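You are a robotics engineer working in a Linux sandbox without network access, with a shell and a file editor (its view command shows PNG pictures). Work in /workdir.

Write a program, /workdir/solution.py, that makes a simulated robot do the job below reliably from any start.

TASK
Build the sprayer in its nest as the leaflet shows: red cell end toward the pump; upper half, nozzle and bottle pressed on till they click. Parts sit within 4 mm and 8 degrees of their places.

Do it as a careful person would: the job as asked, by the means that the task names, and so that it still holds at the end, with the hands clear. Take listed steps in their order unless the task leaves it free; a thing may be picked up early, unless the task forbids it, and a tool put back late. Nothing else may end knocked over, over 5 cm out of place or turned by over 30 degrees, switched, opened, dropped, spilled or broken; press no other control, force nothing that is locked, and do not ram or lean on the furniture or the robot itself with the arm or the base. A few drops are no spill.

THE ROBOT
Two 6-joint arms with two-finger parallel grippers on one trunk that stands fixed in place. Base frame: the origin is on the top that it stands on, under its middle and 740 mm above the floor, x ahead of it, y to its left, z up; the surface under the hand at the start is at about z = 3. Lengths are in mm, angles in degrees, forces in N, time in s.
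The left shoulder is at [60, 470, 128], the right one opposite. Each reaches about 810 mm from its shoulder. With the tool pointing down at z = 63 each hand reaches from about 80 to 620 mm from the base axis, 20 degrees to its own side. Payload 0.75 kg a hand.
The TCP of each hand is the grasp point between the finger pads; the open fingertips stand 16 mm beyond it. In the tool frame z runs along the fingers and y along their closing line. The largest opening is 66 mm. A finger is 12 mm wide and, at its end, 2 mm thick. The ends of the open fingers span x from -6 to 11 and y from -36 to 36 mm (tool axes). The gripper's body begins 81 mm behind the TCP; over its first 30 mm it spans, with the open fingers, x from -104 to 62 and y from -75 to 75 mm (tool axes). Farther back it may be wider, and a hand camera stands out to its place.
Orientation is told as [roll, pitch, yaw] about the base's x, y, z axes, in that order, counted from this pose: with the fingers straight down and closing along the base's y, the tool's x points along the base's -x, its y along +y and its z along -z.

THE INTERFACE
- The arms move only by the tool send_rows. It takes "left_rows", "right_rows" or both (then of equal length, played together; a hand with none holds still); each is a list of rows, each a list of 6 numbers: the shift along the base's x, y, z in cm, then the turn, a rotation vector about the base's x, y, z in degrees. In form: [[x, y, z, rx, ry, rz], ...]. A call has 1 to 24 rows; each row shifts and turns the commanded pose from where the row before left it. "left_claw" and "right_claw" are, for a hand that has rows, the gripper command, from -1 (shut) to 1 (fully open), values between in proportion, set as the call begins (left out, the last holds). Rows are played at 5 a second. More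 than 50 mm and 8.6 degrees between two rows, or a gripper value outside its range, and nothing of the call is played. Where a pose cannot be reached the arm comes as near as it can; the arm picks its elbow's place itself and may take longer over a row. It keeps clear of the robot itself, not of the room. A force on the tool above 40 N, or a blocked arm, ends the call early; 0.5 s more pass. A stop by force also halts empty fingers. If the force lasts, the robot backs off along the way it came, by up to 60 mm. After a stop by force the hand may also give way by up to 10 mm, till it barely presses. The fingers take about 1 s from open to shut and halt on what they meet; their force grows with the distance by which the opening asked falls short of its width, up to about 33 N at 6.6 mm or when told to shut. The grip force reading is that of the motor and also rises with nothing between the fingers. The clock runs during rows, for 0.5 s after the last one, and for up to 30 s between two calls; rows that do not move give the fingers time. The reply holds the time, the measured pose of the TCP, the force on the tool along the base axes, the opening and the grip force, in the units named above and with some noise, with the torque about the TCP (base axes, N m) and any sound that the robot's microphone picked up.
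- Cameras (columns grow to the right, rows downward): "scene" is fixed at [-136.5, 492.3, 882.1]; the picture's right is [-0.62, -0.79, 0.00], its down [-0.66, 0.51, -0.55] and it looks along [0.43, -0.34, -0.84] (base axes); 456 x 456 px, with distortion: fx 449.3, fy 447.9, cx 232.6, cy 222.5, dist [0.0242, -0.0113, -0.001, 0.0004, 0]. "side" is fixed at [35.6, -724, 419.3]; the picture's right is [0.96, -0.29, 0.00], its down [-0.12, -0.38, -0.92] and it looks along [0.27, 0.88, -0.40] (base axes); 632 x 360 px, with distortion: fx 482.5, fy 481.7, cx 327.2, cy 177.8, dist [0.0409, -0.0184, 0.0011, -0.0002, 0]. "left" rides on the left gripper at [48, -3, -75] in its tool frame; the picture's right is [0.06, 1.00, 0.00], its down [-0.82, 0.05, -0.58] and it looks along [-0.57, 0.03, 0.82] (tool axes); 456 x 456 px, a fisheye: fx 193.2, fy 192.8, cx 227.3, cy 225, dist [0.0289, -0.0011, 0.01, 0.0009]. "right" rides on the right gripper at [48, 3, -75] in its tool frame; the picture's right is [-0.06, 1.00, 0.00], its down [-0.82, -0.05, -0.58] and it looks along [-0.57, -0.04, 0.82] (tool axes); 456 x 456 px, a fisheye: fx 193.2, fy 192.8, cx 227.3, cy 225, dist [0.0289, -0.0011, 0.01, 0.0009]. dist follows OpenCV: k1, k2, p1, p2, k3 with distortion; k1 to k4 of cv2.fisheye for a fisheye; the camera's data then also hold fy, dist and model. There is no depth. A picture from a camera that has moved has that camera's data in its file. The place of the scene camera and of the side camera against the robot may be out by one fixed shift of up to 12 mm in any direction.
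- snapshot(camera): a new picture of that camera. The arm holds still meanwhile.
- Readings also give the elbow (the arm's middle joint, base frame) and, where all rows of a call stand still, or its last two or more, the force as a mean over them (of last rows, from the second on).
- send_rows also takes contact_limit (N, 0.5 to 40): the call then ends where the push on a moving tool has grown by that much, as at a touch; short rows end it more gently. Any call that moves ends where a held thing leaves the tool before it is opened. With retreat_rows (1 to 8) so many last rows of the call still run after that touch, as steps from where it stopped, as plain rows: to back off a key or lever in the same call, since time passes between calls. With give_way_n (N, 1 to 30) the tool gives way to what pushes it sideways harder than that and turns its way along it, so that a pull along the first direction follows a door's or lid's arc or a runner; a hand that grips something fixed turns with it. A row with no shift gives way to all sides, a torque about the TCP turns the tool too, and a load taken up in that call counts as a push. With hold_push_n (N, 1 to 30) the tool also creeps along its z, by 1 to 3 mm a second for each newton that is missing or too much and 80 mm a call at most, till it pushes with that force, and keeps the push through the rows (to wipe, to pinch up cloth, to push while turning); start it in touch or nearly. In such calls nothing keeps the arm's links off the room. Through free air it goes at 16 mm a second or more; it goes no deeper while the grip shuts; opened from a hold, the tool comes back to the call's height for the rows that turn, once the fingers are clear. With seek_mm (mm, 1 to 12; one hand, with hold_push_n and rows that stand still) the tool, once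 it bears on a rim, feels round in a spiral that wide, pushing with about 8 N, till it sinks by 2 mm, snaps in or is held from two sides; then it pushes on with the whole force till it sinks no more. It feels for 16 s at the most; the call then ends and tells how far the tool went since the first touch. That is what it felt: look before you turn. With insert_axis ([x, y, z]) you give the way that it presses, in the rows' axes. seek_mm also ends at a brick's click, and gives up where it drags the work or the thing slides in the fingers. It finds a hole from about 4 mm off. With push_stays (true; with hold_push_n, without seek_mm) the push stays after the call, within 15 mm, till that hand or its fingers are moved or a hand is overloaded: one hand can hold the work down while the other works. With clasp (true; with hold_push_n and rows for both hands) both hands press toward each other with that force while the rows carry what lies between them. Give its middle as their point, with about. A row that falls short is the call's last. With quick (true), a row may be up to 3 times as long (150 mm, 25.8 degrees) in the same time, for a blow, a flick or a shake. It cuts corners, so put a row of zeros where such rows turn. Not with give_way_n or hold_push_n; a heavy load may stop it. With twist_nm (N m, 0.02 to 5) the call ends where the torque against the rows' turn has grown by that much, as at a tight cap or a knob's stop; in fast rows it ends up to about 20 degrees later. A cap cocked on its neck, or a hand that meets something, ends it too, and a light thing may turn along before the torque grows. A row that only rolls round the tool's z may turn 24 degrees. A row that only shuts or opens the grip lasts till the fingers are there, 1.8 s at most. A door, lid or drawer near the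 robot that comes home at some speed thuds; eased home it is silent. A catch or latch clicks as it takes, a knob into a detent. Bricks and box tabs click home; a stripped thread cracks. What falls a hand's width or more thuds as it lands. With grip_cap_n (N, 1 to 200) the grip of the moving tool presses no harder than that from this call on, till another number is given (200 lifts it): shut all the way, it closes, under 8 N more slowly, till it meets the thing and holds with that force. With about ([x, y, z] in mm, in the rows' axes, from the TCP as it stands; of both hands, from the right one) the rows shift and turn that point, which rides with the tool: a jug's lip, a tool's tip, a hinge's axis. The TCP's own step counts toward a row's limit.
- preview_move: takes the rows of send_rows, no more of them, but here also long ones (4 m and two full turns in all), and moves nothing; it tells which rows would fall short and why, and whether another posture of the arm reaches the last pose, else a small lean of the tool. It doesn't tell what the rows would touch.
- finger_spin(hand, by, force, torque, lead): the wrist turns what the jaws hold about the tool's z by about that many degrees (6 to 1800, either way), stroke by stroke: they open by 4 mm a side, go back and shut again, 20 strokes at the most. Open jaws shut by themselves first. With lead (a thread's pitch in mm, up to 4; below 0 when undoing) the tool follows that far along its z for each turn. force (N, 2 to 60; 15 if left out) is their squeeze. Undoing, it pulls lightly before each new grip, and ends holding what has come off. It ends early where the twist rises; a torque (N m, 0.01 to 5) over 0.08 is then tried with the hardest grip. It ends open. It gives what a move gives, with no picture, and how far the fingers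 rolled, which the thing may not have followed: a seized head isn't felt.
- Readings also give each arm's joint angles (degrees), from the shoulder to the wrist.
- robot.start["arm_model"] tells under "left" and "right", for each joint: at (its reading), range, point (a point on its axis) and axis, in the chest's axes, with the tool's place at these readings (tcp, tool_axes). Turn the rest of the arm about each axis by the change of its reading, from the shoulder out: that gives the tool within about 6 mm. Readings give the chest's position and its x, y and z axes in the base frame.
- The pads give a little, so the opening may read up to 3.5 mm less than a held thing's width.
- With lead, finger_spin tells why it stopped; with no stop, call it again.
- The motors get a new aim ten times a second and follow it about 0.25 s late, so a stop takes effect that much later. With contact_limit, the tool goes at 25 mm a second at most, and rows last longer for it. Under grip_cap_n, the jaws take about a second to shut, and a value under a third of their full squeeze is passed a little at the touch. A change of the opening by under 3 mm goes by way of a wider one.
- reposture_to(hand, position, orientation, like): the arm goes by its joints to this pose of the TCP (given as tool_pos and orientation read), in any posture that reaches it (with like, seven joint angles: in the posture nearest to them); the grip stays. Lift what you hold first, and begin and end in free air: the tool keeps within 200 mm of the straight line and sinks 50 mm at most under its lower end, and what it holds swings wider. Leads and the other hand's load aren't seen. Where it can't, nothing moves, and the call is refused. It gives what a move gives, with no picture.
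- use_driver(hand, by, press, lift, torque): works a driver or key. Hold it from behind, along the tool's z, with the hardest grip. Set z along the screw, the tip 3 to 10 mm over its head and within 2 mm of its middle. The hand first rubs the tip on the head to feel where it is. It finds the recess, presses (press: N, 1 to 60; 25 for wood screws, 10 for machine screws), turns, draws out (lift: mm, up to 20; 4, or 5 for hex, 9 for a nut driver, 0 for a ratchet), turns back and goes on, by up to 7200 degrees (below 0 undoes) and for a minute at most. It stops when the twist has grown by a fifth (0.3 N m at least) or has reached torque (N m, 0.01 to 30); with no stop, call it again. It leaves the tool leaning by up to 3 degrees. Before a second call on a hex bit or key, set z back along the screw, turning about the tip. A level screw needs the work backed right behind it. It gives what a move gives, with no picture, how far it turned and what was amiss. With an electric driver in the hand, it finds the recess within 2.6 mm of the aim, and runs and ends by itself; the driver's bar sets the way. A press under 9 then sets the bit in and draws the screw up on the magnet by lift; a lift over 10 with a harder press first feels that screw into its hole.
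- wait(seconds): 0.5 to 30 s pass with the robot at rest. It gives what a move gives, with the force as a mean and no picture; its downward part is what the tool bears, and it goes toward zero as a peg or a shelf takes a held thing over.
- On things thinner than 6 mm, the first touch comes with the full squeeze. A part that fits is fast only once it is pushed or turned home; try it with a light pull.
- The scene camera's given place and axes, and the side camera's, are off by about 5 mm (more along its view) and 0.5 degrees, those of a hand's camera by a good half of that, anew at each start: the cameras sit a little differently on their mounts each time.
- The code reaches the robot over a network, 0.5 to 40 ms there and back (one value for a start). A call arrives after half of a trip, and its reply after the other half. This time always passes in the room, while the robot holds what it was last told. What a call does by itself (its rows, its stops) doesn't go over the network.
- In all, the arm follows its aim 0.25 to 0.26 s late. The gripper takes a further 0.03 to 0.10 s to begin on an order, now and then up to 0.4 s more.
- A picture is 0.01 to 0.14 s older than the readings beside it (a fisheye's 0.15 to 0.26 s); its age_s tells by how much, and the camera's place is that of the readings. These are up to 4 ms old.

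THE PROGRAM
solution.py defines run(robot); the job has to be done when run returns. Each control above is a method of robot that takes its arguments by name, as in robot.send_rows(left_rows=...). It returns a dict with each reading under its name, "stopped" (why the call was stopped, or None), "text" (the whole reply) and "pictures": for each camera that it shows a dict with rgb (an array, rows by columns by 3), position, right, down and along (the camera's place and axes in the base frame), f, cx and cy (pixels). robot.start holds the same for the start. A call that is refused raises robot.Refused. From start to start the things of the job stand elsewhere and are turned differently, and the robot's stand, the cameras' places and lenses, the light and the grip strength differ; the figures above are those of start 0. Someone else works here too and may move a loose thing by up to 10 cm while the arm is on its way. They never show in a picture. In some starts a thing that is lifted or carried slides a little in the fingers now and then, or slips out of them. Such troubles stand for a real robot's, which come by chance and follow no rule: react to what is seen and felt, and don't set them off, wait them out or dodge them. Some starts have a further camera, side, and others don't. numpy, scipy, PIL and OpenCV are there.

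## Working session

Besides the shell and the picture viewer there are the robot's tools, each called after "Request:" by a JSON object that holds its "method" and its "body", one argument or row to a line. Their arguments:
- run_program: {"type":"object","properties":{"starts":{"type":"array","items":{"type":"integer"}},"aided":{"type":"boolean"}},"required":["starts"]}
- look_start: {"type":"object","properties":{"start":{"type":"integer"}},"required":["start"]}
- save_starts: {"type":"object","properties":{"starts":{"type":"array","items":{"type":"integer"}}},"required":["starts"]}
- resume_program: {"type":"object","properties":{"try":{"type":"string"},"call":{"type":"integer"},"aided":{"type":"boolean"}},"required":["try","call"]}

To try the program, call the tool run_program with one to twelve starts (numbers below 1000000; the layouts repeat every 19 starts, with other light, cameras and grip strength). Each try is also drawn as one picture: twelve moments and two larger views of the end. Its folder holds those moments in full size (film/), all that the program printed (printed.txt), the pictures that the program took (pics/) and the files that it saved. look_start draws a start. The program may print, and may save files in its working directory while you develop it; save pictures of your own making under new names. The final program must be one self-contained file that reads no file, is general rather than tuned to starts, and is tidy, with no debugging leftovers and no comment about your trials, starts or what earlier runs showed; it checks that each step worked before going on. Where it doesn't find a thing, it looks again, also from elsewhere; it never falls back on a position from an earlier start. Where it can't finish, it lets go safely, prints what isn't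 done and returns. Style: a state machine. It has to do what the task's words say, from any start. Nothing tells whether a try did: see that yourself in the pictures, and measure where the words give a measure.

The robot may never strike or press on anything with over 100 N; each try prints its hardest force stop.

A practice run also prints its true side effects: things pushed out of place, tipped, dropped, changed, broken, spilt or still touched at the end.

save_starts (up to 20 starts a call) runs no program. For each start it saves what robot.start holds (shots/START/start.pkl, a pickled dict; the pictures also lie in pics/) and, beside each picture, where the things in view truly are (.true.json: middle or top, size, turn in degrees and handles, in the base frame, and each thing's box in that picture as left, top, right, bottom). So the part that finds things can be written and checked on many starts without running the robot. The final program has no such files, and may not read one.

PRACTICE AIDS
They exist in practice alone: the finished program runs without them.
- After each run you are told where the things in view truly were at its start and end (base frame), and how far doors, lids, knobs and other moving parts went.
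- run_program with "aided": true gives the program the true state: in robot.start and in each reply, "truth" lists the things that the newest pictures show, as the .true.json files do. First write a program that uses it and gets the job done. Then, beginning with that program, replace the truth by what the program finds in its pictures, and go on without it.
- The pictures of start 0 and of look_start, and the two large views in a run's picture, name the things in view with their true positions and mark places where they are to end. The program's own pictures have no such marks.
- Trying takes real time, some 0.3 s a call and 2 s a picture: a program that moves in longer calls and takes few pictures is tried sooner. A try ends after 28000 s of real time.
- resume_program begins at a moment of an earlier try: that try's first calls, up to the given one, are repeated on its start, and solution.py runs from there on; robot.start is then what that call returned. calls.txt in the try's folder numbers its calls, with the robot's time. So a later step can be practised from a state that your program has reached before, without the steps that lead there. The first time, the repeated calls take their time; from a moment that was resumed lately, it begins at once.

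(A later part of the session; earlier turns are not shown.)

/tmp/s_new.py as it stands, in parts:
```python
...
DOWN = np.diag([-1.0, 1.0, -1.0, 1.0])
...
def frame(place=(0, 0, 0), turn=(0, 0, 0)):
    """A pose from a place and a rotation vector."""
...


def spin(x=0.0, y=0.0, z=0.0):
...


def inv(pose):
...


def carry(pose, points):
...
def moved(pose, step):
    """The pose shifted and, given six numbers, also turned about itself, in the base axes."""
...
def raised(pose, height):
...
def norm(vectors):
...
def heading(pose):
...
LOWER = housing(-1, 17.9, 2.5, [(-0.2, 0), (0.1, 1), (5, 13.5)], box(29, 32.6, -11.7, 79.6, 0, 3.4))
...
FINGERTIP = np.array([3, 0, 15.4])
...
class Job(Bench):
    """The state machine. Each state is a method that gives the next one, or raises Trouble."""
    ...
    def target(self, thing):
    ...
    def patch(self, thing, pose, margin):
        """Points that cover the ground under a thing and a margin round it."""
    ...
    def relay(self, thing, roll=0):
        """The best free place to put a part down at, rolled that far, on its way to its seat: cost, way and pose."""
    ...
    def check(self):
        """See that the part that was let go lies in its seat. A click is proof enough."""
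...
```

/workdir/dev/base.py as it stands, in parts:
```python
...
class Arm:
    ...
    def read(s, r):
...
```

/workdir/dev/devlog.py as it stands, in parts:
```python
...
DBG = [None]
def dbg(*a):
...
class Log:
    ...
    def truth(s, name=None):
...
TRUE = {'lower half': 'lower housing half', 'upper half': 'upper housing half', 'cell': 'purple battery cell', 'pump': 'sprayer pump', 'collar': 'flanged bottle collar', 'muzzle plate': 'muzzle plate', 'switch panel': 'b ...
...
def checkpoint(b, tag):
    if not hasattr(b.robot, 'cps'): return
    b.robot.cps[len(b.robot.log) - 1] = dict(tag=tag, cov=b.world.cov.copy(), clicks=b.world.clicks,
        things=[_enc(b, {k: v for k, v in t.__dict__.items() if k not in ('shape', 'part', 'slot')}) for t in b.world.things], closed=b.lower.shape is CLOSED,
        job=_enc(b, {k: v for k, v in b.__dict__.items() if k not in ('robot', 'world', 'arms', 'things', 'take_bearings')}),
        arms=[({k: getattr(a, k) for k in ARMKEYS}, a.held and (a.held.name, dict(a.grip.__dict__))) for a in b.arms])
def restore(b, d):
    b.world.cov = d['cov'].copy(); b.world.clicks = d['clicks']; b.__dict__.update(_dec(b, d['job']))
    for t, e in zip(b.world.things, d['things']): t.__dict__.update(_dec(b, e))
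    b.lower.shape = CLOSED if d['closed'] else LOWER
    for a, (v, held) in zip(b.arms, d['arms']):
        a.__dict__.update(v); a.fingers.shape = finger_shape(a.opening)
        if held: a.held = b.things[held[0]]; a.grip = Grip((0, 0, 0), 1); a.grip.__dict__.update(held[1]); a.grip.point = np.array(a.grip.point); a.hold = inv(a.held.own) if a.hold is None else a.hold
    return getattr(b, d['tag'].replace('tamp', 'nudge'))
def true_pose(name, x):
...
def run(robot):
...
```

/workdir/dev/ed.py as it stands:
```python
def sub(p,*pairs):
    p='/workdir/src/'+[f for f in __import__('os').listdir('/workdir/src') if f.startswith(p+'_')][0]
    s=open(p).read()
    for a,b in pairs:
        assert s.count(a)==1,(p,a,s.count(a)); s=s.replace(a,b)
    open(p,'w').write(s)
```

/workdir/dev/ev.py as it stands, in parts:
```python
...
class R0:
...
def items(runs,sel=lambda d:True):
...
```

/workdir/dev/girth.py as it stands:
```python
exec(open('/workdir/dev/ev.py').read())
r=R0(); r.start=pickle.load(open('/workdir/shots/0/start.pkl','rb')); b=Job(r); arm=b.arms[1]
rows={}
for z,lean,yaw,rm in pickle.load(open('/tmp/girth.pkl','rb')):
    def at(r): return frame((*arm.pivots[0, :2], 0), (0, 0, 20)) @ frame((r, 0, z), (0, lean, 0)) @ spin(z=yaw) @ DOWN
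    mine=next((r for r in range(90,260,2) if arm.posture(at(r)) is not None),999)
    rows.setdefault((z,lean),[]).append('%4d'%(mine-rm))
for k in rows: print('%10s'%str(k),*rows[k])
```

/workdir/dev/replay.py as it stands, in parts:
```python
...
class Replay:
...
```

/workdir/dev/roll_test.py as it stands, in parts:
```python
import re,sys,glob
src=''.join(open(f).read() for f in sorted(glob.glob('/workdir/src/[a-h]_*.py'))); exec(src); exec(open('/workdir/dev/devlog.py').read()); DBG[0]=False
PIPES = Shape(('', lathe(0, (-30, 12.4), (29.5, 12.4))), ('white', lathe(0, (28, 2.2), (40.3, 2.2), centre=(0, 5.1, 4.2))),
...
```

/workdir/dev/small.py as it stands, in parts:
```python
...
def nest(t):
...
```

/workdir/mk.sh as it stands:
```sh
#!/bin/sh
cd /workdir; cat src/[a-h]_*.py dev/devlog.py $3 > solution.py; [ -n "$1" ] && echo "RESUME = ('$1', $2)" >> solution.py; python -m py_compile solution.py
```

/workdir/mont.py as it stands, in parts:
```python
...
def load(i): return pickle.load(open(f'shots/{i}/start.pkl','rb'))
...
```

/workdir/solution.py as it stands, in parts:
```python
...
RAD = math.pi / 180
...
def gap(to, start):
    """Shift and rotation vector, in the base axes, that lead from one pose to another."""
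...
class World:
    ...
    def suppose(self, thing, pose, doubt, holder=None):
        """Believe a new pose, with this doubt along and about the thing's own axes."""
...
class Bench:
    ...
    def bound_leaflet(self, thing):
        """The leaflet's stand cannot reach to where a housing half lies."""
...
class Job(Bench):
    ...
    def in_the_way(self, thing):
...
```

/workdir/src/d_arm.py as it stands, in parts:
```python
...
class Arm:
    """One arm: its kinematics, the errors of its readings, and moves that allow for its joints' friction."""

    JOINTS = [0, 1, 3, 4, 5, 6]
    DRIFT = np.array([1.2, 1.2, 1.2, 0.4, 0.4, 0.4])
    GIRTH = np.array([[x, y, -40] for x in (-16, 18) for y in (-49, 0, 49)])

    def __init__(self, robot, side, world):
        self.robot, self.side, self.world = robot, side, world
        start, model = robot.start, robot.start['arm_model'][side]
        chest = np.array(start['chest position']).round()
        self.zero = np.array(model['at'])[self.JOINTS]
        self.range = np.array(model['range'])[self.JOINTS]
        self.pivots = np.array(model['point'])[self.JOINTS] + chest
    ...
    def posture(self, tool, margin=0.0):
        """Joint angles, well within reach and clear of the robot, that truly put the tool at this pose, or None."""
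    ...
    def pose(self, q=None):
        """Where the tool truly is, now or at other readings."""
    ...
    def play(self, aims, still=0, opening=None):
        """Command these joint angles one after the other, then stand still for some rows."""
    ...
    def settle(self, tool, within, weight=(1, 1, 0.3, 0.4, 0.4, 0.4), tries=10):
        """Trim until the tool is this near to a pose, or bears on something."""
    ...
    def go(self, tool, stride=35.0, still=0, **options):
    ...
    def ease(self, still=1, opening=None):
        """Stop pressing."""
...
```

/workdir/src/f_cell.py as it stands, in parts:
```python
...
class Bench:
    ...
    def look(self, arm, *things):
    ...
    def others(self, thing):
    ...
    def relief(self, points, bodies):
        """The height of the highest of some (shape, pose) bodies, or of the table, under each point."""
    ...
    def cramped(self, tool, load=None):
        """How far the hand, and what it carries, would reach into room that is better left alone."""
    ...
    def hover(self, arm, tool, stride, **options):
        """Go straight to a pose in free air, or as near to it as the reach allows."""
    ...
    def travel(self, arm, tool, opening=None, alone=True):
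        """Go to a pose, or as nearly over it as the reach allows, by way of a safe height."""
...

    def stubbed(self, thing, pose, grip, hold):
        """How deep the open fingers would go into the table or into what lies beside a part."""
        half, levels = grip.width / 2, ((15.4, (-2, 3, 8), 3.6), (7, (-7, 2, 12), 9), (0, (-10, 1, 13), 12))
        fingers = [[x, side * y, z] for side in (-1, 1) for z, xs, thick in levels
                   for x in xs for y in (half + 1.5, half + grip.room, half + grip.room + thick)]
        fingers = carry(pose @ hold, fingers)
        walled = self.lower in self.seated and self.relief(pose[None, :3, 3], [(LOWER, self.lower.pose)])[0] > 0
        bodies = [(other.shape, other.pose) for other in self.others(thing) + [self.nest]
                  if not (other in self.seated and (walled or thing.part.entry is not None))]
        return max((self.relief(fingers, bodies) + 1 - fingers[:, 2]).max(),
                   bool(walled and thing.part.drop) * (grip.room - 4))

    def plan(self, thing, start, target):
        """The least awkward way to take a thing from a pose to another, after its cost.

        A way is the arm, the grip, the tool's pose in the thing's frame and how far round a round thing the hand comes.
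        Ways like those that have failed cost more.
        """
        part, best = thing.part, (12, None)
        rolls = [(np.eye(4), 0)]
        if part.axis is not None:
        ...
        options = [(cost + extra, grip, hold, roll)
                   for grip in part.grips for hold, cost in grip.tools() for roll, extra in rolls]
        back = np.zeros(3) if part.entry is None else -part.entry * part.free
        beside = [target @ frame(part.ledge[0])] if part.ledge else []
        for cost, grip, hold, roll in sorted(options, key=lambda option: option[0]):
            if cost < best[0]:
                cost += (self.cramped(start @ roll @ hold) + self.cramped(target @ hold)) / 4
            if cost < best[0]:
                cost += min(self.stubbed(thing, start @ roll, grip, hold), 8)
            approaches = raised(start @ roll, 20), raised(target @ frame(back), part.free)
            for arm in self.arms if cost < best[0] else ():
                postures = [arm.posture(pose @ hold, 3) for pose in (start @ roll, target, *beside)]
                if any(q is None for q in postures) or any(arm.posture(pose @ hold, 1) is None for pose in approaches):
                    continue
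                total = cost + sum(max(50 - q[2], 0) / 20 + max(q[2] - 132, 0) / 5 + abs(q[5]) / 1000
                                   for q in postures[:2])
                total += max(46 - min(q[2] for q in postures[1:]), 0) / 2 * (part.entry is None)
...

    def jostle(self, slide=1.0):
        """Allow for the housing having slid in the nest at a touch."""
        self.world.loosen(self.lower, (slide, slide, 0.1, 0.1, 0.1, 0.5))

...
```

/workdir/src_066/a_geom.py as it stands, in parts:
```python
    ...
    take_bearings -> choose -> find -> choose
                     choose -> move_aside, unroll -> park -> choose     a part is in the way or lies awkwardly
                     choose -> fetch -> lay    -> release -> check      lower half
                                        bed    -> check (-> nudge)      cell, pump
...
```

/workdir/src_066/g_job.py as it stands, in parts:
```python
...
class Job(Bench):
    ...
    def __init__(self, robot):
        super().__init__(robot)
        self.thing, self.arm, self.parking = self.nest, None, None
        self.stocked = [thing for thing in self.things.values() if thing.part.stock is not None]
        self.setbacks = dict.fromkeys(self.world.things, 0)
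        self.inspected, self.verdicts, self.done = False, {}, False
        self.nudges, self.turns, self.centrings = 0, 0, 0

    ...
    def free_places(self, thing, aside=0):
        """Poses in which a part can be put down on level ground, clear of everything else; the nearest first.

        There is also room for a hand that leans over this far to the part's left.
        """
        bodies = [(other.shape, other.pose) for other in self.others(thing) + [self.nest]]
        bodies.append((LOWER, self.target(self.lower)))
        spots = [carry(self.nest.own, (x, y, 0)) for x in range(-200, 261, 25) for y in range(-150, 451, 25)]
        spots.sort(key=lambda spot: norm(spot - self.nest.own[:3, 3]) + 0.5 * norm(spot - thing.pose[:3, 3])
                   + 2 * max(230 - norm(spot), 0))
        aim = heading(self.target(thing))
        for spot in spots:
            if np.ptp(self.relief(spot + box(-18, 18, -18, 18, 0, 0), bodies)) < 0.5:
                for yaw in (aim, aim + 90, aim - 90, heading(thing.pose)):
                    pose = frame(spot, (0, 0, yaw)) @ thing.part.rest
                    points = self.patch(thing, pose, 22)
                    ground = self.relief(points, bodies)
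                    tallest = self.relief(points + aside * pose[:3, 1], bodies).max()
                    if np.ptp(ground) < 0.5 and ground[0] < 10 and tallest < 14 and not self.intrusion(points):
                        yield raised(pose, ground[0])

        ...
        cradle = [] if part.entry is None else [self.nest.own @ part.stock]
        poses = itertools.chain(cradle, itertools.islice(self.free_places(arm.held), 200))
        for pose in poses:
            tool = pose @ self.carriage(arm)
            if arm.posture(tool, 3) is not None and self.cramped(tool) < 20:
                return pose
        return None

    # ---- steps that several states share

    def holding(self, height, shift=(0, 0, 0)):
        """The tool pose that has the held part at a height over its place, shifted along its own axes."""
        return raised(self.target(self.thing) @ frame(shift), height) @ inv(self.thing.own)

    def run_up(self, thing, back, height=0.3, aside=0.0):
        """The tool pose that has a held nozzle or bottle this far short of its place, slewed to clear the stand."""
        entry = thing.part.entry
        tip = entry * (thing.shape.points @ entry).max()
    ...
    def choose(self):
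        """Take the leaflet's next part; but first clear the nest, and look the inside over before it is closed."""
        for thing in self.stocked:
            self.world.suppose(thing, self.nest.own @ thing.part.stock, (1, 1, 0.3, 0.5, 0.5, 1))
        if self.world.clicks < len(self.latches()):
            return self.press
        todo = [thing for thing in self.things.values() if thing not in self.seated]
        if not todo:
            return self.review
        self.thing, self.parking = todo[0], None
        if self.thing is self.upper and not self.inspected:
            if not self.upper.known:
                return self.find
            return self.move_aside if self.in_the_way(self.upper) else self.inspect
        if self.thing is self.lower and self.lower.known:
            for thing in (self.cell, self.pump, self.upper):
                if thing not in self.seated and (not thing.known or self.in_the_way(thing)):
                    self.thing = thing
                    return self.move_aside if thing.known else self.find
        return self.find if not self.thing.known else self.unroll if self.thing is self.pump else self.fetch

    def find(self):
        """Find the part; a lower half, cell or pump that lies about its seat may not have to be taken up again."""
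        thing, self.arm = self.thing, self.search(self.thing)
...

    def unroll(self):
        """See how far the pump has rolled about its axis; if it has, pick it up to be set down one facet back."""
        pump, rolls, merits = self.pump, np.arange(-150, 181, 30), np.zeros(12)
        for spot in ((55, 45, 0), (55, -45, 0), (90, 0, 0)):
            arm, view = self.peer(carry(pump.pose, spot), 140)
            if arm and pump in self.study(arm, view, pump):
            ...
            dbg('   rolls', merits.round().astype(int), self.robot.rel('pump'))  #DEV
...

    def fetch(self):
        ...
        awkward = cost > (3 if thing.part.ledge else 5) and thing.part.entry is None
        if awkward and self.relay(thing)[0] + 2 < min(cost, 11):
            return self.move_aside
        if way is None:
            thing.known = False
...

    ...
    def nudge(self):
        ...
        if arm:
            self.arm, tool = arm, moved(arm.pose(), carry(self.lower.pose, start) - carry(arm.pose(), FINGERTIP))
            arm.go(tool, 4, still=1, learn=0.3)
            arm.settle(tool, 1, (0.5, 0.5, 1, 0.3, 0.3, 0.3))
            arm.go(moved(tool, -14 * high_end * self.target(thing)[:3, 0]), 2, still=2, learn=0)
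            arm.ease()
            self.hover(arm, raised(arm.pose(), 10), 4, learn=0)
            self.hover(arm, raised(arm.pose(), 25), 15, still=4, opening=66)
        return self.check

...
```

```bash
cd /workdir && python - <<'EOF'
exec(open('/workdir/dev/ed.py').read())
sub('d',("np.array([[x, y, -40] for x in (-16, 18) for y in (-49, 0, 49)])","np.array(list(itertools.product((-16, 18), (-49, 0, 49), (-40, -110))))"))
s=open('src/f_cell.py').read()
a=s.index("    def stubbed("); b=s.index("    def plan(")
s=s[:a]+'''    def walled(self, pose):
        """Whether a part in this pose lies in or on the housing in the nest."""
        return self.lower in self.seated and self.relief(pose[None, :3, 3], [(LOWER, self.lower.pose)])[0] > 0

    def surroundings(self, thing):
        return [(other.shape, other.pose) for other in self.others(thing) + [self.nest]]

    def buried(self, tool, gaps, bodies):
        """How deep fingers that stand this far off the tool's axis would go into the table or into some bodies."""
        levels = ((15.4, (-2, 3, 8), 3.6), (7, (-7, 2, 12), 9), (0, (-10, 1, 13), 12))
        fingers = carry(tool, [[x, side * y, z] for side in (-1, 1) for z, xs, thick in levels
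                               for x in xs for y in (*gaps, gaps[-1] + thick)])
        return max((self.relief(fingers, bodies) + 1 - fingers[:, 2]).max(), 0)

    def stubbed(self, thing, pose, grip, hold):
        """How deep the open fingers would go into what lies beside a part. In the housing they should open little."""
        walled = self.walled(pose)
        bodies = [(other.shape, other.pose) for other in self.others(thing) + [self.nest]
                  if not (other in self.seated and (walled or thing.part.entry is not None))]
        return max(self.buried(pose @ hold, grip.width / 2 + np.array([1.5, grip.room]), bodies),
                   bool(walled and thing.part.drop) * (grip.room - 4))

'''+s[b:]
s=s.replace('''    def jostle(self''','''    def shove(self, arm, tool, way):
        """Lower shut fingertips to a pose, move them this way and lift them again."""
        arm.go(tool, 4, still=1, learn=0.3)
        arm.settle(tool, 1, (0.5, 0.5, 1, 0.3, 0.3, 0.3))
        arm.go(moved(tool, way), 2, still=2, learn=0)
        arm.ease()
        self.hover(arm, raised(arm.pose(), 10), 4, learn=0)
        self.hover(arm, raised(arm.pose(), 25), 15, still=4, opening=66)

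    def jostle(self''')
open('src/f_cell.py','w').write(s)
sub('g',("""            self.arm, tool = arm, moved(arm.pose(), carry(self.lower.pose, start) - carry(arm.pose(), FINGERTIP))
            arm.go(tool, 4, still=1, learn=0.3)
            arm.settle(tool, 1, (0.5, 0.5, 1, 0.3, 0.3, 0.3))
            arm.go(moved(tool, -14 * high_end * self.target(thing)[:3, 0]), 2, still=2, learn=0)
            arm.ease()
            self.hover(arm, raised(arm.pose(), 10), 4, learn=0)
            self.hover(arm, raised(arm.pose(), 25), 15, still=4, opening=66)
""","""            self.arm, tool = arm, moved(arm.pose(), carry(self.lower.pose, start) - carry(arm.pose(), FINGERTIP))
            self.shove(arm, tool, -14 * high_end * self.target(thing)[:3, 0])
"""),
("""        bodies = [(other.shape, other.pose) for other in self.others(thing) + [self.nest]]
        bodies.append((LOWER, self.target(self.lower)))
""","""        bodies = self.surroundings(thing) + [(LOWER, self.target(self.lower))]
"""),
("""    # ---- steps that several states share
""","""    def wedged(self, thing):
        \"\"\"Whether this is a cell or pump outside the housing that the fingers do not get round as it lies.\"\"\"
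        if not (thing.known and thing.part.drop) or self.walled(thing.pose) or self.rakes > 5:
            return False
        return len(thing.tried) > 1 or self.plan(thing, thing.pose, thing.pose)[0] > 7

    def strokes(self, thing):
        \"\"\"Ways for shut fingertips to roll a round part over free ground: cost, arm, first pose of the tool, stroke.\"\"\"
        bodies, radius = self.surroundings(thing), thing.shape.points[:, 2].max()
        for side in (90, -90):
            onward, length = frame(thing.pose[:3, 3], (0, 0, heading(thing.pose) + side)), 0
            while length < 45 and np.ptp(self.relief(
                    self.patch(thing, moved(thing.pose, (length + 15) * onward[:3, 0]), 0), bodies)) < 0.5:
                length += 15
            end = moved(thing.pose, length * onward[:3, 0])
            gain = self.plan(thing, end, end)[0] - length / 15
            for back, lean, yaw in itertools.product((8, 5, 2, -1) if length else (), (0, 20), (0, 90, 180, -90)):
                tool = onward @ frame((-radius - back, 0, 0), (0, lean, 0)) @ spin(z=yaw) @ DOWN @ frame(-FINGERTIP)
                lift = self.buried(tool, [0], bodies + [(thing.shape, thing.pose)])
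                tool, stroke = raised(tool, lift), (back + length) * onward[:3, 0]
                cost = gain + lift + (lean - back) / 20 + self.cramped(tool) / 4
                for arm in self.arms if lift < radius - 1.5 and self.cramped(tool) < 20 else ():
                    if all(arm.posture(moved(tool, step), 2) is not None for step in ((0, 0, 0), (0, 0, 25), stroke)):
                        yield cost, arm, tool, stroke

    # ---- steps that several states share
"""),
("self.nudges, self.turns, self.centrings = 0, 0, 0","self.nudges, self.turns, self.rakes, self.centrings = 0, 0, 0, 0"),
("""                    self.thing = thing
                    return self.move_aside if thing.known else self.find
        return self.find if not self.thing.known else self.unroll if self.thing is self.pump else self.fetch
""","""                    self.thing = thing
                    return self.rake if self.wedged(thing) else self.move_aside if thing.known else self.find
        if not self.thing.known:
            return self.find
        return self.rake if self.wedged(self.thing) else self.unroll if self.thing is self.pump else self.fetch
"""),
("""    def unroll(self):""","""    def rake(self):
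        \"\"\"Roll the cell or pump sideways with shut fingertips, to where it can be gripped.\"\"\"
        thing, self.rakes = self.thing, self.rakes + 1
        best = min(self.strokes(thing), key=lambda option: option[0], default=None)
        dbg('   rake', best and (round(best[0], 1), best[1].side, carry(best[2], FINGERTIP) - thing.pose[:3, 3], best[2][:3, 1:3].T.round(1).tolist(), best[3]))  #DEV
        if best:
            _, self.arm, tool, stroke = best
            before = thing.pose[:3, 3].copy()
            self.travel(self.arm, raised(tool, 25), opening=30)
            if thing in self.look(self.arm, thing):
                self.arm.play([], 5, opening=0)
                self.shove(self.arm, moved(tool, (thing.pose[:3, 3] - before) * [1, 1, 0]), stroke)
                thing.own, thing.tried = moved(thing.own, stroke), []
            thing.known = False
        return self.choose

    def unroll(self):"""),
("""        if awkward and self.relay(thing)[0] + 2 < min(cost, 11):
            return self.move_aside
""","""        rolled = thing is self.pump and way and way[3][1, 2]
        if rolled or awkward and self.relay(thing)[0] + 2 < min(cost, 11):
            return self.move_aside
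"""))
sub('a',("""                     choose -> move_aside, unroll -> park -> choose     a part is in the way or lies awkwardly
""","""                     choose -> rake -> choose                           a round part lies where it cannot be gripped
                     choose -> move_aside, unroll -> park -> choose     a part is in the way or lies awkwardly
"""))
EOF
sed -i "s/b.__dict__.update(_dec(b, d\['job'\]))/b.__dict__.update(_dec(b, d['job'])); b.rakes = getattr(b, 'rakes', 0)/" dev/devlog.py
./mk.sh; python dev/girth.py | sed -n 5p; grep -n "STATE choose" runs/066_start214/dbg.txt | sed -n '5,14p' | tr '\n' ';'; cat > dev/rake_try.py <<'EOF'
exec(open('/workdir/dev/replay.py').read())
for d,calls in (('066_start214',(171,194,220,244,263)),('066_start212',(114,))):
  d='/workdir/runs/'+d
  L=pickle.load(open(d+'/log.pkl','rb')); C=pickle.load(open(d+'/cps.pkl','rb'))
  for c in calls:
    R=Replay(L); b=Job(R); restore(b,C[c]); DBG[0]=None; t=b.thing; t0=time.time()
    print(c,C[c]['tag'],t.name,t.pose[:3,3].round(),round(heading(t.pose)),'tried',len(t.tried),'wedged',b.wedged(t))
    b.plan(t,t.own,t.own)
    for o in sorted(b.strokes(t),key=lambda o:o[0])[:3]: print('    ',round(o[0],1),o[1].side,(carry(o[2],FINGERTIP)-t.pose[:3,3]).round(1),o[2][:3,1:3].T.round(1).tolist(),o[3].round())
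    print('   t',round(time.time()-t0,1))
EOF
python dev/rake_try.py
```

```text
 (15, -10)   17    0   -6   11   19   14    7    7    8   19   11    2   -5    6   17
105:STATE choose upper half call 66;127:STATE choose lower half call 104;186:STATE choose cell call 129;204:STATE choose cell call 156;217:STATE choose pump call 168;222:STATE choose pump call 171;240:STATE choose pump call 194;259:STATE choose pump call 220;278:STATE choose pump call 244;292:STATE choose pump call 263;   plan pump 4.3 right [12  0  0] 4 lean 2 roll 0.0
171 unroll pump [344. -16.  19.] -87 tried 1 wedged False
   plan pump 4.3 right [12  0  0] 4 lean 2 roll 0.0
     3.9 left [14.6  0.8  6.9] [[-1.0, -0.1, 0.0], [0.0, 0.0, -1.0]] [-47.  -3.  -0.]
     3.9 right [14.6  0.8  6.9] [[-1.0, -0.1, 0.0], [0.0, 0.0, -1.0]] [-47.  -3.  -0.]
     3.9 left [14.6  0.8  6.9] [[1.0, 0.1, 0.0], [0.0, 0.0, -1.0]] [-47.  -3.  -0.]
   t 0.7
194 unroll pump [344. -15.  20.] -86 tried 2 wedged True
   plan pump 5.1 right [12  0  0] 4 lean 19 roll 0.0
     3.8 left [14.6  1.   6.9] [[-1.0, -0.1, 0.0], [0.0, 0.0, -1.0]] [-47.  -3.  -0.]
     3.8 right [14.6  1.   6.9] [[-1.0, -0.1, 0.0], [0.0, 0.0, -1.0]] [-47.  -3.  -0.]
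     3.8 left [14.6  1.   6.9] [[1.0, 0.1, 0.0], [0.0, 0.0, -1.0]] [-47.  -3.  -0.]
   t 0.8
220 unroll pump [352.  -8.  20.] -95 tried 3 wedged True
   plan pump 4.0 left [0 0 0] 9 lean 1 roll 0.0
     5.7 left [14.5 -1.4  7.7] [[-1.0, 0.1, 0.0], [0.0, 0.0, -1.0]] [-47.   4.   0.]
     5.7 right [14.5 -1.4  7.7] [[-1.0, 0.1, 0.0], [0.0, 0.0, -1.0]] [-47.   4.   0.]
     5.7 left [14.5 -1.4  7.7] [[1.0, -0.1, 0.0], [0.0, 0.0, -1.0]] [-47.   4.   0.]
   t 0.5
244 unroll pump [353.  -7.  20.] -96 tried 4 wedged True
   plan pump 4.5 left [0 0 0] 9 lean 1 roll 0.0
     4.0 left [17.5 -1.8  6.3] [[0.1, 1.0, 0.0], [0.0, 0.0, -1.0]] [-50.   5.   0.]
     4.0 right [17.5 -1.8  6.3] [[0.1, 1.0, 0.0], [0.0, 0.0, -1.0]] [-50.   5.   0.]
     4.1 left [17.5 -1.8  6.3] [[-0.1, -1.0, 0.0], [0.0, 0.0, -1.0]] [-50.   5.   0.]
   t 0.6
263 unroll pump [353.  -7.  20.] -96 tried 5 wedged True
   plan pump 4.6 left [0 0 0] 9 lean 11 roll 0.0
     4.8 left [17.5 -2.   7.7] [[0.1, 1.0, 0.0], [0.0, 0.0, -1.0]] [-50.   6.   0.]
     4.8 right [17.5 -2.   7.7] [[0.1, 1.0, 0.0], [0.0, 0.0, -1.0]] [-50.   6.   0.]
     4.8 left [17.5 -2.   7.7] [[-0.1, -1.0, 0.0], [0.0, 0.0, -1.0]] [-50.   6.   0.]
   t 0.5
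114 recover cell [ 185. -426.    9.] 5 tried 1 wedged False
   plan cell 9.0 right [9 0 0] 9 lean 19 roll 0.0
   t 1.4
```

```bash
cd /workdir && python - <<'EOF'
exec(open('/workdir/dev/ed.py').read())
sub('f',("""        \"\"\"How deep the open fingers would go into what lies beside a part. In the housing they should open little.\"\"\"""",
"""        \"\"\"The cost of the fingers meeting what lies beside a part. In the housing they should open little.\"\"\""""),
("""        return max(self.buried(pose @ hold, grip.width / 2 + np.array([1.5, grip.room]), bodies),
                   bool(walled and thing.part.drop) * (grip.room - 4))
""","""        depth = self.buried(pose @ hold, grip.width / 2 + np.linspace(1.5, grip.room, 4), bodies)
        return max(min(2 * depth, 8), bool(walled and thing.part.drop) * (grip.room - 4))
"""),
("cost += min(self.stubbed(thing, start @ roll, grip, hold), 8)","cost += self.stubbed(thing, start @ roll, grip, hold)"))
sub('g',("""        \"\"\"Whether this is a cell or pump outside the housing that the fingers do not get round as it lies.\"\"\"""",
"""        \"\"\"Whether this is a cell or pump outside the housing that has to be rolled out before it can be gripped.\"\"\""""),
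("""        return len(thing.tried) > 1 or self.plan(thing, thing.pose, thing.pose)[0] > 7
""","""        return (len(thing.tried) > 1 or self.plan(thing, thing.pose, thing.pose)[0] > 7) and any(self.strokes(thing))
"""),
("gain = self.plan(thing, end, end)[0] - length / 15","then = self.plan(thing, end, end)[0] - length / 15 + norm(end[:3, 3] - self.nest.own[:3, 3]) / 100"),
("cost = gain + lift","cost = then + lift"),
("""        best = min(self.strokes(thing), key=lambda option: option[0], default=None)
        dbg('   rake', best and (round(best[0], 1), best[1].side, carry(best[2], FINGERTIP) - thing.pose[:3, 3], best[2][:3, 1:3].T.round(1).tolist(), best[3]))  #DEV
        if best:
            _, self.arm, tool, stroke = best
            before = thing.pose[:3, 3].copy()
            self.travel(self.arm, raised(tool, 25), opening=30)
            if thing in self.look(self.arm, thing):
                self.arm.play([], 5, opening=0)
                self.shove(self.arm, moved(tool, (thing.pose[:3, 3] - before) * [1, 1, 0]), stroke)
                thing.own, thing.tried = moved(thing.own, stroke), []
            thing.known = False
        return self.choose
""","""        _, self.arm, tool, stroke = min(self.strokes(thing), key=lambda option: option[0])
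        dbg('   rake', self.arm.side, carry(tool, FINGERTIP) - thing.pose[:3, 3], tool[:3, 1:3].T.round(1).tolist(), stroke)  #DEV
        tool = inv(thing.pose) @ tool
        self.travel(self.arm, raised(thing.pose @ tool, 25), opening=40)
        if thing in self.look(self.arm, thing):
            self.arm.play([], 5, opening=0)
            self.shove(self.arm, thing.pose @ tool, stroke)
            thing.own, thing.tried = moved(thing.own, stroke), []
        thing.known = False
        return self.choose
"""))
EOF
./mk.sh; python dev/rake_try.py | grep -v "^     "; python dev/plan_rand.py all > /tmp/plan_new.txt; python - <<'EOF'
for a,b in zip(open('/tmp/plan_old.txt'),open('/tmp/plan_new.txt')):
    for x,y in zip(a.split(),b.split()):
        if x!=y: print(a.split()[0],x,'->',y)
EOF
cat > x1.py <<'EOF'

def experiment(job):
    job.take_bearings = job.choose
    bed = job.bed
    def stop():
        bed(); job.check(); return None
    job.bed = stop
    job.run()
EOF
sed -i "s/'things', 'take_bearings')/'things', 'take_bearings', 'bed')/" dev/devlog.py; ./mk.sh 066_start214 244 x1.py
```

```text
   plan pump 6.5 right [12  0  0] 4 lean 2 roll 0.0
171 unroll pump [344. -16.  19.] -87 tried 1 wedged False
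   plan pump 6.5 right [12  0  0] 4 lean 2 roll 0.0
   t 0.9
194 unroll pump [344. -15.  20.] -86 tried 2 wedged True
   plan pump 6.0 right [12  0  0] 4 lean 19 roll 0.0
   t 1.3
220 unroll pump [352.  -8.  20.] -95 tried 3 wedged True
   plan pump 8.1 left [0 0 0] 9 lean 1 roll 0.0
   t 1.4
244 unroll pump [353.  -7.  20.] -96 tried 4 wedged True
   plan pump 8.3 left [0 0 0] 9 lean 1 roll 0.0
   t 1.4
263 unroll pump [353.  -7.  20.] -96 tried 5 wedged True
   plan pump 9.1 right [0 0 0] 9 lean 9 roll 0.0
   t 1.5
114 recover cell [ 185. -426.    9.] 5 tried 1 wedged False
   plan cell 9.0 right [9 0 0] 9 lean 19 roll 0.0
   t 1.4
0 pum:R3.0/e52/l10 -> pum:R4.8/e52/l10
3 bot:R7.3/e97/l20 -> bot:R7.4/e97/l20
7 pum:L2.3/e70/l0 -> pum:L3.3/e70/l0
7 bot:R7.3/e97/l20 -> bot:R7.4/e97/l20
9 cel:L5.9/e114/l20 -> cel:relay5.6(L8.2/e114/l0)
13 bot:R7.3/e97/l20 -> bot:R7.4/e97/l20
14 pum:R0.2/e47/l0 -> pum:R1.0/e53/l0
```

Request:
{"method": "resume_program", "body": {
  "try": "066_start214",
  "call": 244,
  "aided": true
}}

```text
start 214: the program ran to its end; ended at 685 s after 166 calls; force stops 0; side effects: none; picture: runs/069_start214/film.png
truly, at the start (base frame, mm): lower housing half middle [367.0, 294.0, 8.0], turned -101.0 degrees; sprayer pump middle [370.0, -22.0, 20.0], turned 140.0 degrees; purple battery cell middle [227.0, -378.0, 7.0], turned 74.0 degrees; flanged bottle collar middle [280.0, -211.0, 20.0], turned -90.0 degrees; black-keyed switch panel middle [445.0, -175.0, 23.0], turned 0.0 degrees; muzzle plate middle [445.0, -251.0, 23.0], turned 0.0 degrees; upper housing half middle [644.0, 303.0, 10.0], turned 29.0 degrees; spray nozzle middle [384.0, -277.0, 15.0], turned 0.0 degrees; sprayer bottle middle [289.0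, -272.0, 24.0], turned -90.0 degrees; sprayer leaflet middle [634.0, -70.0, 133.0], turned -90.0 degrees
truly, at the end (base frame, mm): lower housing half middle [333.0, 31.0, 18.0], turned -90.0 degrees; sprayer pump middle [392.0, 30.0, 28.0], turned -90.0 degrees; purple battery cell middle [295.0, 111.0, 23.0], turned -91.0 degrees; flanged bottle collar middle [280.0, -211.0, 20.0], turned -90.0 degrees; black-keyed switch panel middle [445.0, -175.0, 23.0], turned 0.0 degrees; muzzle plate middle [445.0, -251.0, 23.0], turned 0.0 degrees; upper housing half middle [644.0, 303.0, 10.0], turned 29.0 degrees; spray nozzle middle [384.0, -277.0, 15.0], turned 0.0 degrees; sprayer bottle middle [289.0, -272.0, 24.0], turned -90.0 degrees; sprayer leaflet middle [634.0, -70.0, 133.0], turned -90.0 degrees
Setback: the pump is not where it was
```

```bash
cd /workdir && grep -v "guess\|STATE choose\|STATE recover\|  plan\|settle" runs/069_start214/dbg.txt | cut -c1-150 | head -40; python /tmp/tr2.py 069_start214 244 268 pump lower | cut -c1-170; grep STATE runs/069_start214/dbg.txt | grep -v choose | awk '{printf "%s ", $2}'
```

```text
STATE rake pump call 244
   rake left [17.51 -1.78  6.25] [[0.1, 1.0, 0.0], [0.0, 0.0, -1.0]] [-49.74   5.07   0.  ]
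   look 246 l nest 0.95/0.24 lower half 0.63/0.62 pump 0.81/1.00
STATE find pump call 253
   widened lower half 0 [0.3  0.85] [0.8  0.83]
   look 256 r nest 0.99/0.50 lower half 0.80/0.83
   offset pump [  30.3  -78.7   -7.1   -0.    -1.3 -103.6] T [300, 18, 20] 165 64 [4, 36]
STATE unroll pump call 256
   look 258 r nest 0.97/0.35 lower half 0.59/0.72 pump 0.87/0.79
   rolls [ -3 -27 -26  11  -7 -32  16  23 -35 -30 -18   7] T [300, 18, 20] 165 64 [4, 36]
   look 261 l nest 0.80/0.46 lower half 0.69/0.84 pump 0.69/0.84
   rolls [-26 -32 -30   4 -31 -45  24  40 -35 -51 -41 -16] T [300, 17, 20] 165 60 [4, 37]
   look 264 r nest 0.90/0.19 lower half 0.54/0.58 pump 0.78/1.00
   rolls [-30 -53 -53  -7 -13 -32  36  59 -71 -69 -77 -43] T [300, 16, 20] 165 50 [4, 37]
   look 266 r nest 0.97/0.39 lower half 0.57/0.65 pump 0.87/1.00
   look 268 r nest 0.91/0.27 lower half 0.50/0.62 pump 0.96/1.00
   gripped pump 22.8 [ 2.7 -0.8  5.7  0.  -0.2  0.2]
   look 276 r nest 0.98/0.35 lower half 0.66/0.49 pump 0.90/0.81
STATE park pump call 276
   look 278 r nest 0.97/0.24 lower half 0.63/0.46 pump 0.90/0.77
   touch 5.6 F 1.3 5.15 lag 1.1
STATE inspect pump call 287
   look 290 l nest 0.84/0.51 lower half 0.90/0.90
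STATE unroll pump call 290
   look 293 r nest 0.91/0.45 lower half 0.61/0.58 pump 0.90/0.79
   rolls [ -6 -11  -9  10 -30 -17  -2  74 -15 -22 -16  28] T [270, -21, 20] 178 60 [4, 36]
   look 295 r nest 0.98/0.35 lower half 0.64/0.61 pump 0.91/1.00
   look 297 r nest 0.90/0.28 lower half 0.62/0.54 pump 0.86/1.00
   gripped pump 23.0 [-0.2  0.  -1.6 -0.1  0.1 -0.3]
   look 305 r nest 0.92/0.31 lower half 0.57/0.44 pump 0.77/0.80
STATE park pump call 305
   look 307 r nest 0.97/0.25 lower half 0.67/0.44 pump 0.85/0.80
   touch 8.5 F 2.1 9.52 lag 1.4
STATE inspect pump call 317
   look 320 l nest 0.86/0.49 lower half 0.88/0.90
STATE unroll pump call 320
   look 323 r nest 0.96/0.45 lower half 0.60/0.58 pump 0.88/0.84
   rolls [-15  -9  -2   0   5  13  67  -5  -5 -15 -28 -14] T [270, -21, 20] 180 30 [4, 36]
   look 325 r nest 0.96/0.34 lower half 0.64/0.60 pump 0.92/1.00
   look 327 r nest 0.95/0.26 lower half 0.61/0.54 pump 0.84/1.00
244 snapshot pump [347, -21, 20] -96 60 lower [335, 29, 18] -90 0
245 l 11 [370.1  -9.5  69.7] [ 1.  -0.8 -3.5] F [ 6.4 -9.3  1.8] 40.1 pump [347, -21, 20] -96 60 lower [335, 29, 18] -90 0 
246 snapshot pump [347, -21, 20] -96 60 lower [335, 29, 18] -90 0
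247 l 5 [369.5  -8.5  68.2] [ 1.3 -0.6 -3.1] F [  6.5 -10.    1.3] 0.2 pump [347, -21, 20] -96 60 lower [335, 29, 18] -90 0 
248 l 9 [370.8  -6.7  42.2] [ 1.4 -0.5 -3.1] F [ 0.9 -3.7 14.8] 0.2 pump [347, -21, 20] -96 60 lower [335, 29, 18] -90 0 
249 l 24 [342.2  -3.9  38. ] [ 1.4 -0.5 -3.1] F [  8.  -13.5  -0.4] 0.2 pump [308, -3, 20] -152 60 lower [332, 30, 18] -90 0 
250 l 20 [320.4  -2.6  36.5] [ 1.5 -0.5 -3.1] F [  6.9 -10.9  -1.3] 0.2 pump [300, 8, 20] -173 60 lower [332, 30, 18] -90 0 
251 l 2 [319.9  -2.7  33.2] [ 1.4 -0.6 -3.1] F [ 0.7 -2.4 -1.7] 0.2 pump [300, 9, 20] -174 60 lower [332, 30, 18] -90 0 
252 l 3 [319.4  -2.   36.8] [ 1.7 -0.4 -3.1] F [ 1.2 -1.2 -3.6] 0.2 pump [300, 10, 20] -175 60 lower [332, 30, 18] -90 0 
253 l 6 [317.5  -2.8  56.9] [ 1.9 -0.2 -3.2] F [ 0.7 -0.9 -3.2] 66.2 pump [300, 16, 20] 166 56 lower [332, 30, 18] -90 0 
254 l 15 [246.2 377.  170.4] [ 0.5 -1.3  2.7] F [ 3.5 -2.8  1.1] 66.2 pump [300, 16, 20] 166 57 lower [332, 30, 18] -90 0 
255 r 15 [309.7   5.  143.5] [-3.4 -1.3 59.9] F [ -5.3 -11.   -3.4] 65.8 pump [300, 18, 20] 165 64 lower [332, 30, 18] -90 0 
256 snapshot pump [300, 18, 20] 165 64 lower [332, 30, 18] -90 0
257 r 5 [270.1  29.   68.5] [-4.1  0.4 65.1] F [0.7 1.1 2.4] 65.8 pump [300, 18, 20] 165 64 lower [332, 30, 18] -90 0 
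258 snapshot pump [300, 18, 20] 165 64 lower [332, 30, 18] -90 0
259 r 15 [ 252.7 -379.9  178.6] [-2.4 -3.1 -1.7] F [4.7 1.9 1.3] 65.8 pump [300, 18, 20] 165 64 lower [332, 30, 18] -90 0 
260 l 13 [283.   62.6  70.3] [ -0.2 -13.  -59.6] F [-0.5 -1.3  2.4] 66.2 pump [300, 17, 20] 165 60 lower [332, 30, 18] -90 0 
261 snapshot pump [300, 17, 20] 165 60 lower [332, 30, 18] -90 0
262 l 12 [247.1 379.5 170.4] [ 0.9 -0.7  2.5] F [ 2.9 -1.6  1.5] 66.2 pump [300, 16, 20] 165 51 lower [332, 30, 18] -90 0 
263 r 16 [242.2  61.3  63.2] [-3.6 -1.4 69.3] F [1.  2.1 2.3] 65.8 pump [300, 16, 20] 165 50 lower [332, 30, 18] -90 0 
264 snapshot pump [300, 16, 20] 165 50 lower [332, 30, 18] -90 0
265 r 22 [321.4 -11.9  64.7] [ 17.5   7.9 -12.6] F [0.4 1.2 2.8] 32.1 pump [301, 18, 20] 164 62 lower [332, 30, 18] -90 0 
266 snapshot pump [301, 18, 20] 164 62 lower [332, 30, 18] -90 0
267 r 4 [317.1   0.2  42.5] [ 17.9   8.3 -13.5] F [-4.  -6.3  1.2] 32.1 pump [300, 16, 20] 164 50 lower [332, 30, 18] -90 0 
rake find unroll park inspect unroll park inspect unroll park inspect unroll fetch recover inspect find unroll fetch stop 
```

```bash
cd /workdir && cat > dev/plan_first.py <<'EOF'
exec(open('/workdir/dev/ev.py').read())
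TR=pickle.load(open('/workdir/dev/truth.pkl','rb'))
def txt(c,w): return 'NONE' if not w else '%s%.1f/x%d/r%d/l%d/roll%d'%(w[0].side[0].upper(),c,w[1].point[0],w[1].room,round(math.acos(min(1,-w[2][2,2]))/RAD),round(gap(w[3],np.eye(4))[3:].sum()))
for s in range(19):
    r=R0(); r.start=pickle.load(open(f'/workdir/shots/{s}/start.pkl','rb')); b=Job(r); d=TR[s]
    off=((np.array(d['sprayer bottle']['centre'][:2])-[239,-322])/50).round()*50
    b.world.suppose(b.nest,frame((285+off[0],-20+off[1],0)),np.ones(6))
    for n,t in b.things.items():
        b.world.suppose(t,b.nest.own@t.part.stock if t.part.stock is not None else true_pose(n,d[TRUE[n]]),np.ones(6)); b.bound_leaflet(t)
    o=[]; W=getattr(b,'wedged',lambda t:False)
    for t in (b.cell,b.pump):
        if b.in_the_way(t):
            wd=W(t); c,w,p=b.relay(t); o.append(t.name+'-aside:'+txt(c,w)+' WEDGED'*bool(wd)); t.own=p
    for t in (b.lower,b.cell,b.pump):
        if t is not b.lower: o.append(t.name+':'+txt(*b.plan(t,t.pose,b.target(t)))+' WEDGED'*bool(W(t)))
        b.seated.append(t); t.own=b.target(t)
    print(s,*o)
EOF
./mk.sh; python dev/plan_first.py > /tmp/pf_new.txt; cat src_066/[a-h]_*.py dev/devlog.py > solution.py; python dev/plan_first.py > /tmp/pf_old.txt; ./mk.sh; diff /tmp/pf_old.txt /tmp/pf_new.txt; grep -c . /tmp/pf_new.txt; grep -E "[LR]([3-9]|1[0-9])\." /tmp/pf_new.txt
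```

```text
19
0 cell-aside:L0.2/x0/r9/l0/roll0 cell:L0.1/x0/r9/l0/roll0 pump:R4.8/x0/r9/l10/roll0
7 cell-aside:L0.2/x0/r9/l0/roll0 cell:L0.1/x0/r9/l0/roll0 pump:L3.3/x0/r9/l0/roll0
9 cell-aside:L5.4/x-9/r4/l30/roll0 pump-aside:L1.1/x0/r9/l0/roll0 cell:L0.1/x0/r9/l0/roll0 pump:L0.1/x0/r9/l0/roll0
13 cell-aside:R6.1/x0/r9/l0/roll0 pump-aside:R0.4/x0/r9/l0/roll0 cell:R0.2/x0/r9/l0/roll0 pump:R0.1/x0/r9/l0/roll0
17 pump-aside:L0.2/x0/r9/l0/roll0 cell:R10.0/x0/r9/l38/roll0 pump:L0.1/x0/r9/l0/roll0
```

```bash
cd /workdir && cat dev/use.py; sed -i "s#/workdir/src/#/workdir/'+__import__('os').environ.get('SRC','src')+'/#" dev/use.py; (SRC=src_066 python dev/plan_first.py > /tmp/pf_old.txt &) ; SRC=src_066 python dev/plan_rand.py all > /tmp/plan_old.txt; sleep 3; diff /tmp/pf_old.txt /tmp/pf_new.txt | grep "^[<>]"; python - <<'EOF'
for a,b in zip(open('/tmp/plan_old.txt'),open('/tmp/plan_new.txt')):
    for x,y in zip(a.split(),b.split()):
        if x!=y: print(a.split()[0],x,'->',y)
EOF
```

```text
import sys,pickle,glob,os
sys.path.insert(0,'/workdir/dev')
for f in sorted(glob.glob('/workdir/'+os.environ.get('SRC','src')+'/[a-h]_*.py')): exec(compile(open(f).read(),f,'exec'))
from mont import mont
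np.set_printoptions(precision=2,suppress=True,linewidth=180)
class Fake:
    def __init__(s,start): s.start=start
def marks(view,sc=2,crop=(0,350,0,456),g=1.0,raw=None):
    im=cv2.resize(np.clip((view.rgb if raw is None else raw)[:,:,::-1]*g,0,255).astype(np.uint8),None,fx=sc,fy=sc,interpolation=cv2.INTER_CUBIC)
    for px,m in getattr(view,'marks',[]):
        for (x,y),e in zip((px+.5)*sc-.5,m):
            cv2.circle(im,(int(round(x)),int(round(y))),1,(0,255,0) if abs(e)<1 else (0,0,255),-1)
    return np.ascontiguousarray(im[int(crop[0]*sc):int(crop[1]*sc),int(crop[2]*sc):int(crop[3]*sc)][::-1,::-1])
def session(*runs):
    out=[]
    for run in runs:
        d=glob.glob(f'/workdir/runs/{run:03d}_*')[0]; L=pickle.load(open(d+'/log.pkl','rb'))
        for tag,side,i,pose,mount,op in pickle.load(open(d+'/shots.pkl','rb')):
            p=L[i][2]['pictures'][side]; v=View(p); v.raw=p['rgb']; v.pose=pose; v.prior=pose.copy(); v.tag=tag; v.id=f'{run}.{i}'; v.mount=mount; v.opening=op; out.append(v)
    return out
def crop(v,centre,half,size=300,g=1.0,up=(0,0,1),fn=None):
    """perspective crop looking at centre, half = mm"""
    eye=v.pose[:3,3]; d=unit(np.asarray(centre,float)-eye); up=np.array(up,float)
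    if abs(d@up)>0.95: up=np.array([1.,0,0])
    r=unit(np.cross(d,up)); u=np.cross(r,d); s=(np.arange(size)+.5)/size*2*half-half
    P=np.asarray(centre,float)+s[None,:,None]*r-s[:,None,None]*u
    im=cv2.remap(v.raw,v.pixels(P).astype(np.float32),None,cv2.INTER_CUBIC); im=np.ascontiguousarray(np.clip(im[:,:,::-1]*g,0,255).astype(np.uint8))
    if fn is not None:
        Q=fn(v)-eye; Q=Q/(Q@d)[:,None]*norm(centre-eye)
        for x,y in np.c_[Q@r+half,half-Q@u]*size/2/half-.5:
            if 0<=x<size-1 and 0<=y<size-1: im[int(round(y)),int(round(x))]=(0,0,255)
    return im
def ortho(v,F,x0,x1,y0,y1,res,g=1.0):
    xs=x1-(np.arange(int((x1-x0)*res))+.5)/res; ys=y1-(np.arange(int((y1-y0)*res))+.5)/res
    X,Y=np.meshgrid(xs,ys,indexing='ij'); P=carry(F,np.stack([X,Y,0*X],-1))
    return np.clip(cv2.remap(v.raw,v.pixels(P).astype(np.float32),None,cv2.INTER_CUBIC)*g,0,255).astype(np.uint8)
from vis0 import grid
< 0 cell-aside:L0.2/x0/r9/l0/roll0 cell:L0.1/x0/r9/l0/roll0 pump:R3.0/x0/r9/l10/roll0
> 0 cell-aside:L0.2/x0/r9/l0/roll0 cell:L0.1/x0/r9/l0/roll0 pump:R4.8/x0/r9/l10/roll0
< 7 cell-aside:L0.2/x0/r9/l0/roll0 cell:L0.1/x0/r9/l0/roll0 pump:L2.3/x0/r9/l0/roll0
> 7 cell-aside:L0.2/x0/r9/l0/roll0 cell:L0.1/x0/r9/l0/roll0 pump:L3.3/x0/r9/l0/roll0
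< 9 cell-aside:L1.2/x0/r4/l0/roll0 pump-aside:L1.1/x0/r9/l0/roll0 cell:L0.1/x0/r9/l0/roll0 pump:L0.1/x0/r9/l0/roll0
> 9 cell-aside:L5.4/x-9/r4/l30/roll0 pump-aside:L1.1/x0/r9/l0/roll0 cell:L0.1/x0/r9/l0/roll0 pump:L0.1/x0/r9/l0/roll0
< 13 cell-aside:R3.2/x0/r9/l0/roll0 pump-aside:R0.4/x0/r9/l0/roll0 cell:R0.2/x0/r9/l0/roll0 pump:R0.1/x0/r9/l0/roll0
< 14 pump-aside:R0.1/x0/r9/l0/roll0 cell:NONE pump:L0.0/x0/r9/l0/roll0
< 15 cell:R11.9/x0/r9/l20/roll0 pump:R0.2/x0/r9/l0/roll0
> 13 cell-aside:R6.1/x0/r9/l0/roll0 pump-aside:R0.4/x0/r9/l0/roll0 cell:R0.2/x0/r9/l0/roll0 pump:R0.1/x0/r9/l0/roll0
> 14 pump-aside:R0.1/x0/r9/l0/roll0 cell:NONE WEDGED pump:L0.0/x0/r9/l0/roll0
> 15 cell:NONE pump:R0.2/x0/r9/l0/roll0
0 pum:R3.0/e52/l10 -> pum:R4.8/e52/l10
2 cel:L0.2/e91/l0 -> cel:L1.2/e91/l0
3 bot:R5.1/e97/l20 -> bot:R7.4/e97/l20
4 cel:R0.1/e57/l0 -> cel:L2.1/e93/l10
4 pum:R0.1/e68/l0 -> pum:R8.1/e68/l0
7 cel:L0.1/e100/l0 -> cel:L1.1/e100/l0
7 pum:L2.3/e70/l0 -> pum:L3.3/e70/l0
7 bot:R5.1/e97/l20 -> bot:R7.4/e97/l20
8 cel:L0.1/e91/l0 -> cel:L8.1/e91/l0
9 cel:L1.2/e114/l0 -> cel:relay5.6(L8.2/e114/l0)
11 cel:L0.1/e103/l0 -> cel:L1.1/e103/l0
13 cel:L3.1/e100/l0 -> cel:L8.2/e100/l0
13 bot:R5.1/e97/l20 -> bot:R7.4/e97/l20
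14 cel:relay6.0() -> cel:NONE
14 pum:R0.2/e47/l0 -> pum:R1.0/e53/l0
15 cel:relay1.7(R11.9/e36/l20) -> cel:relay1.7()
```

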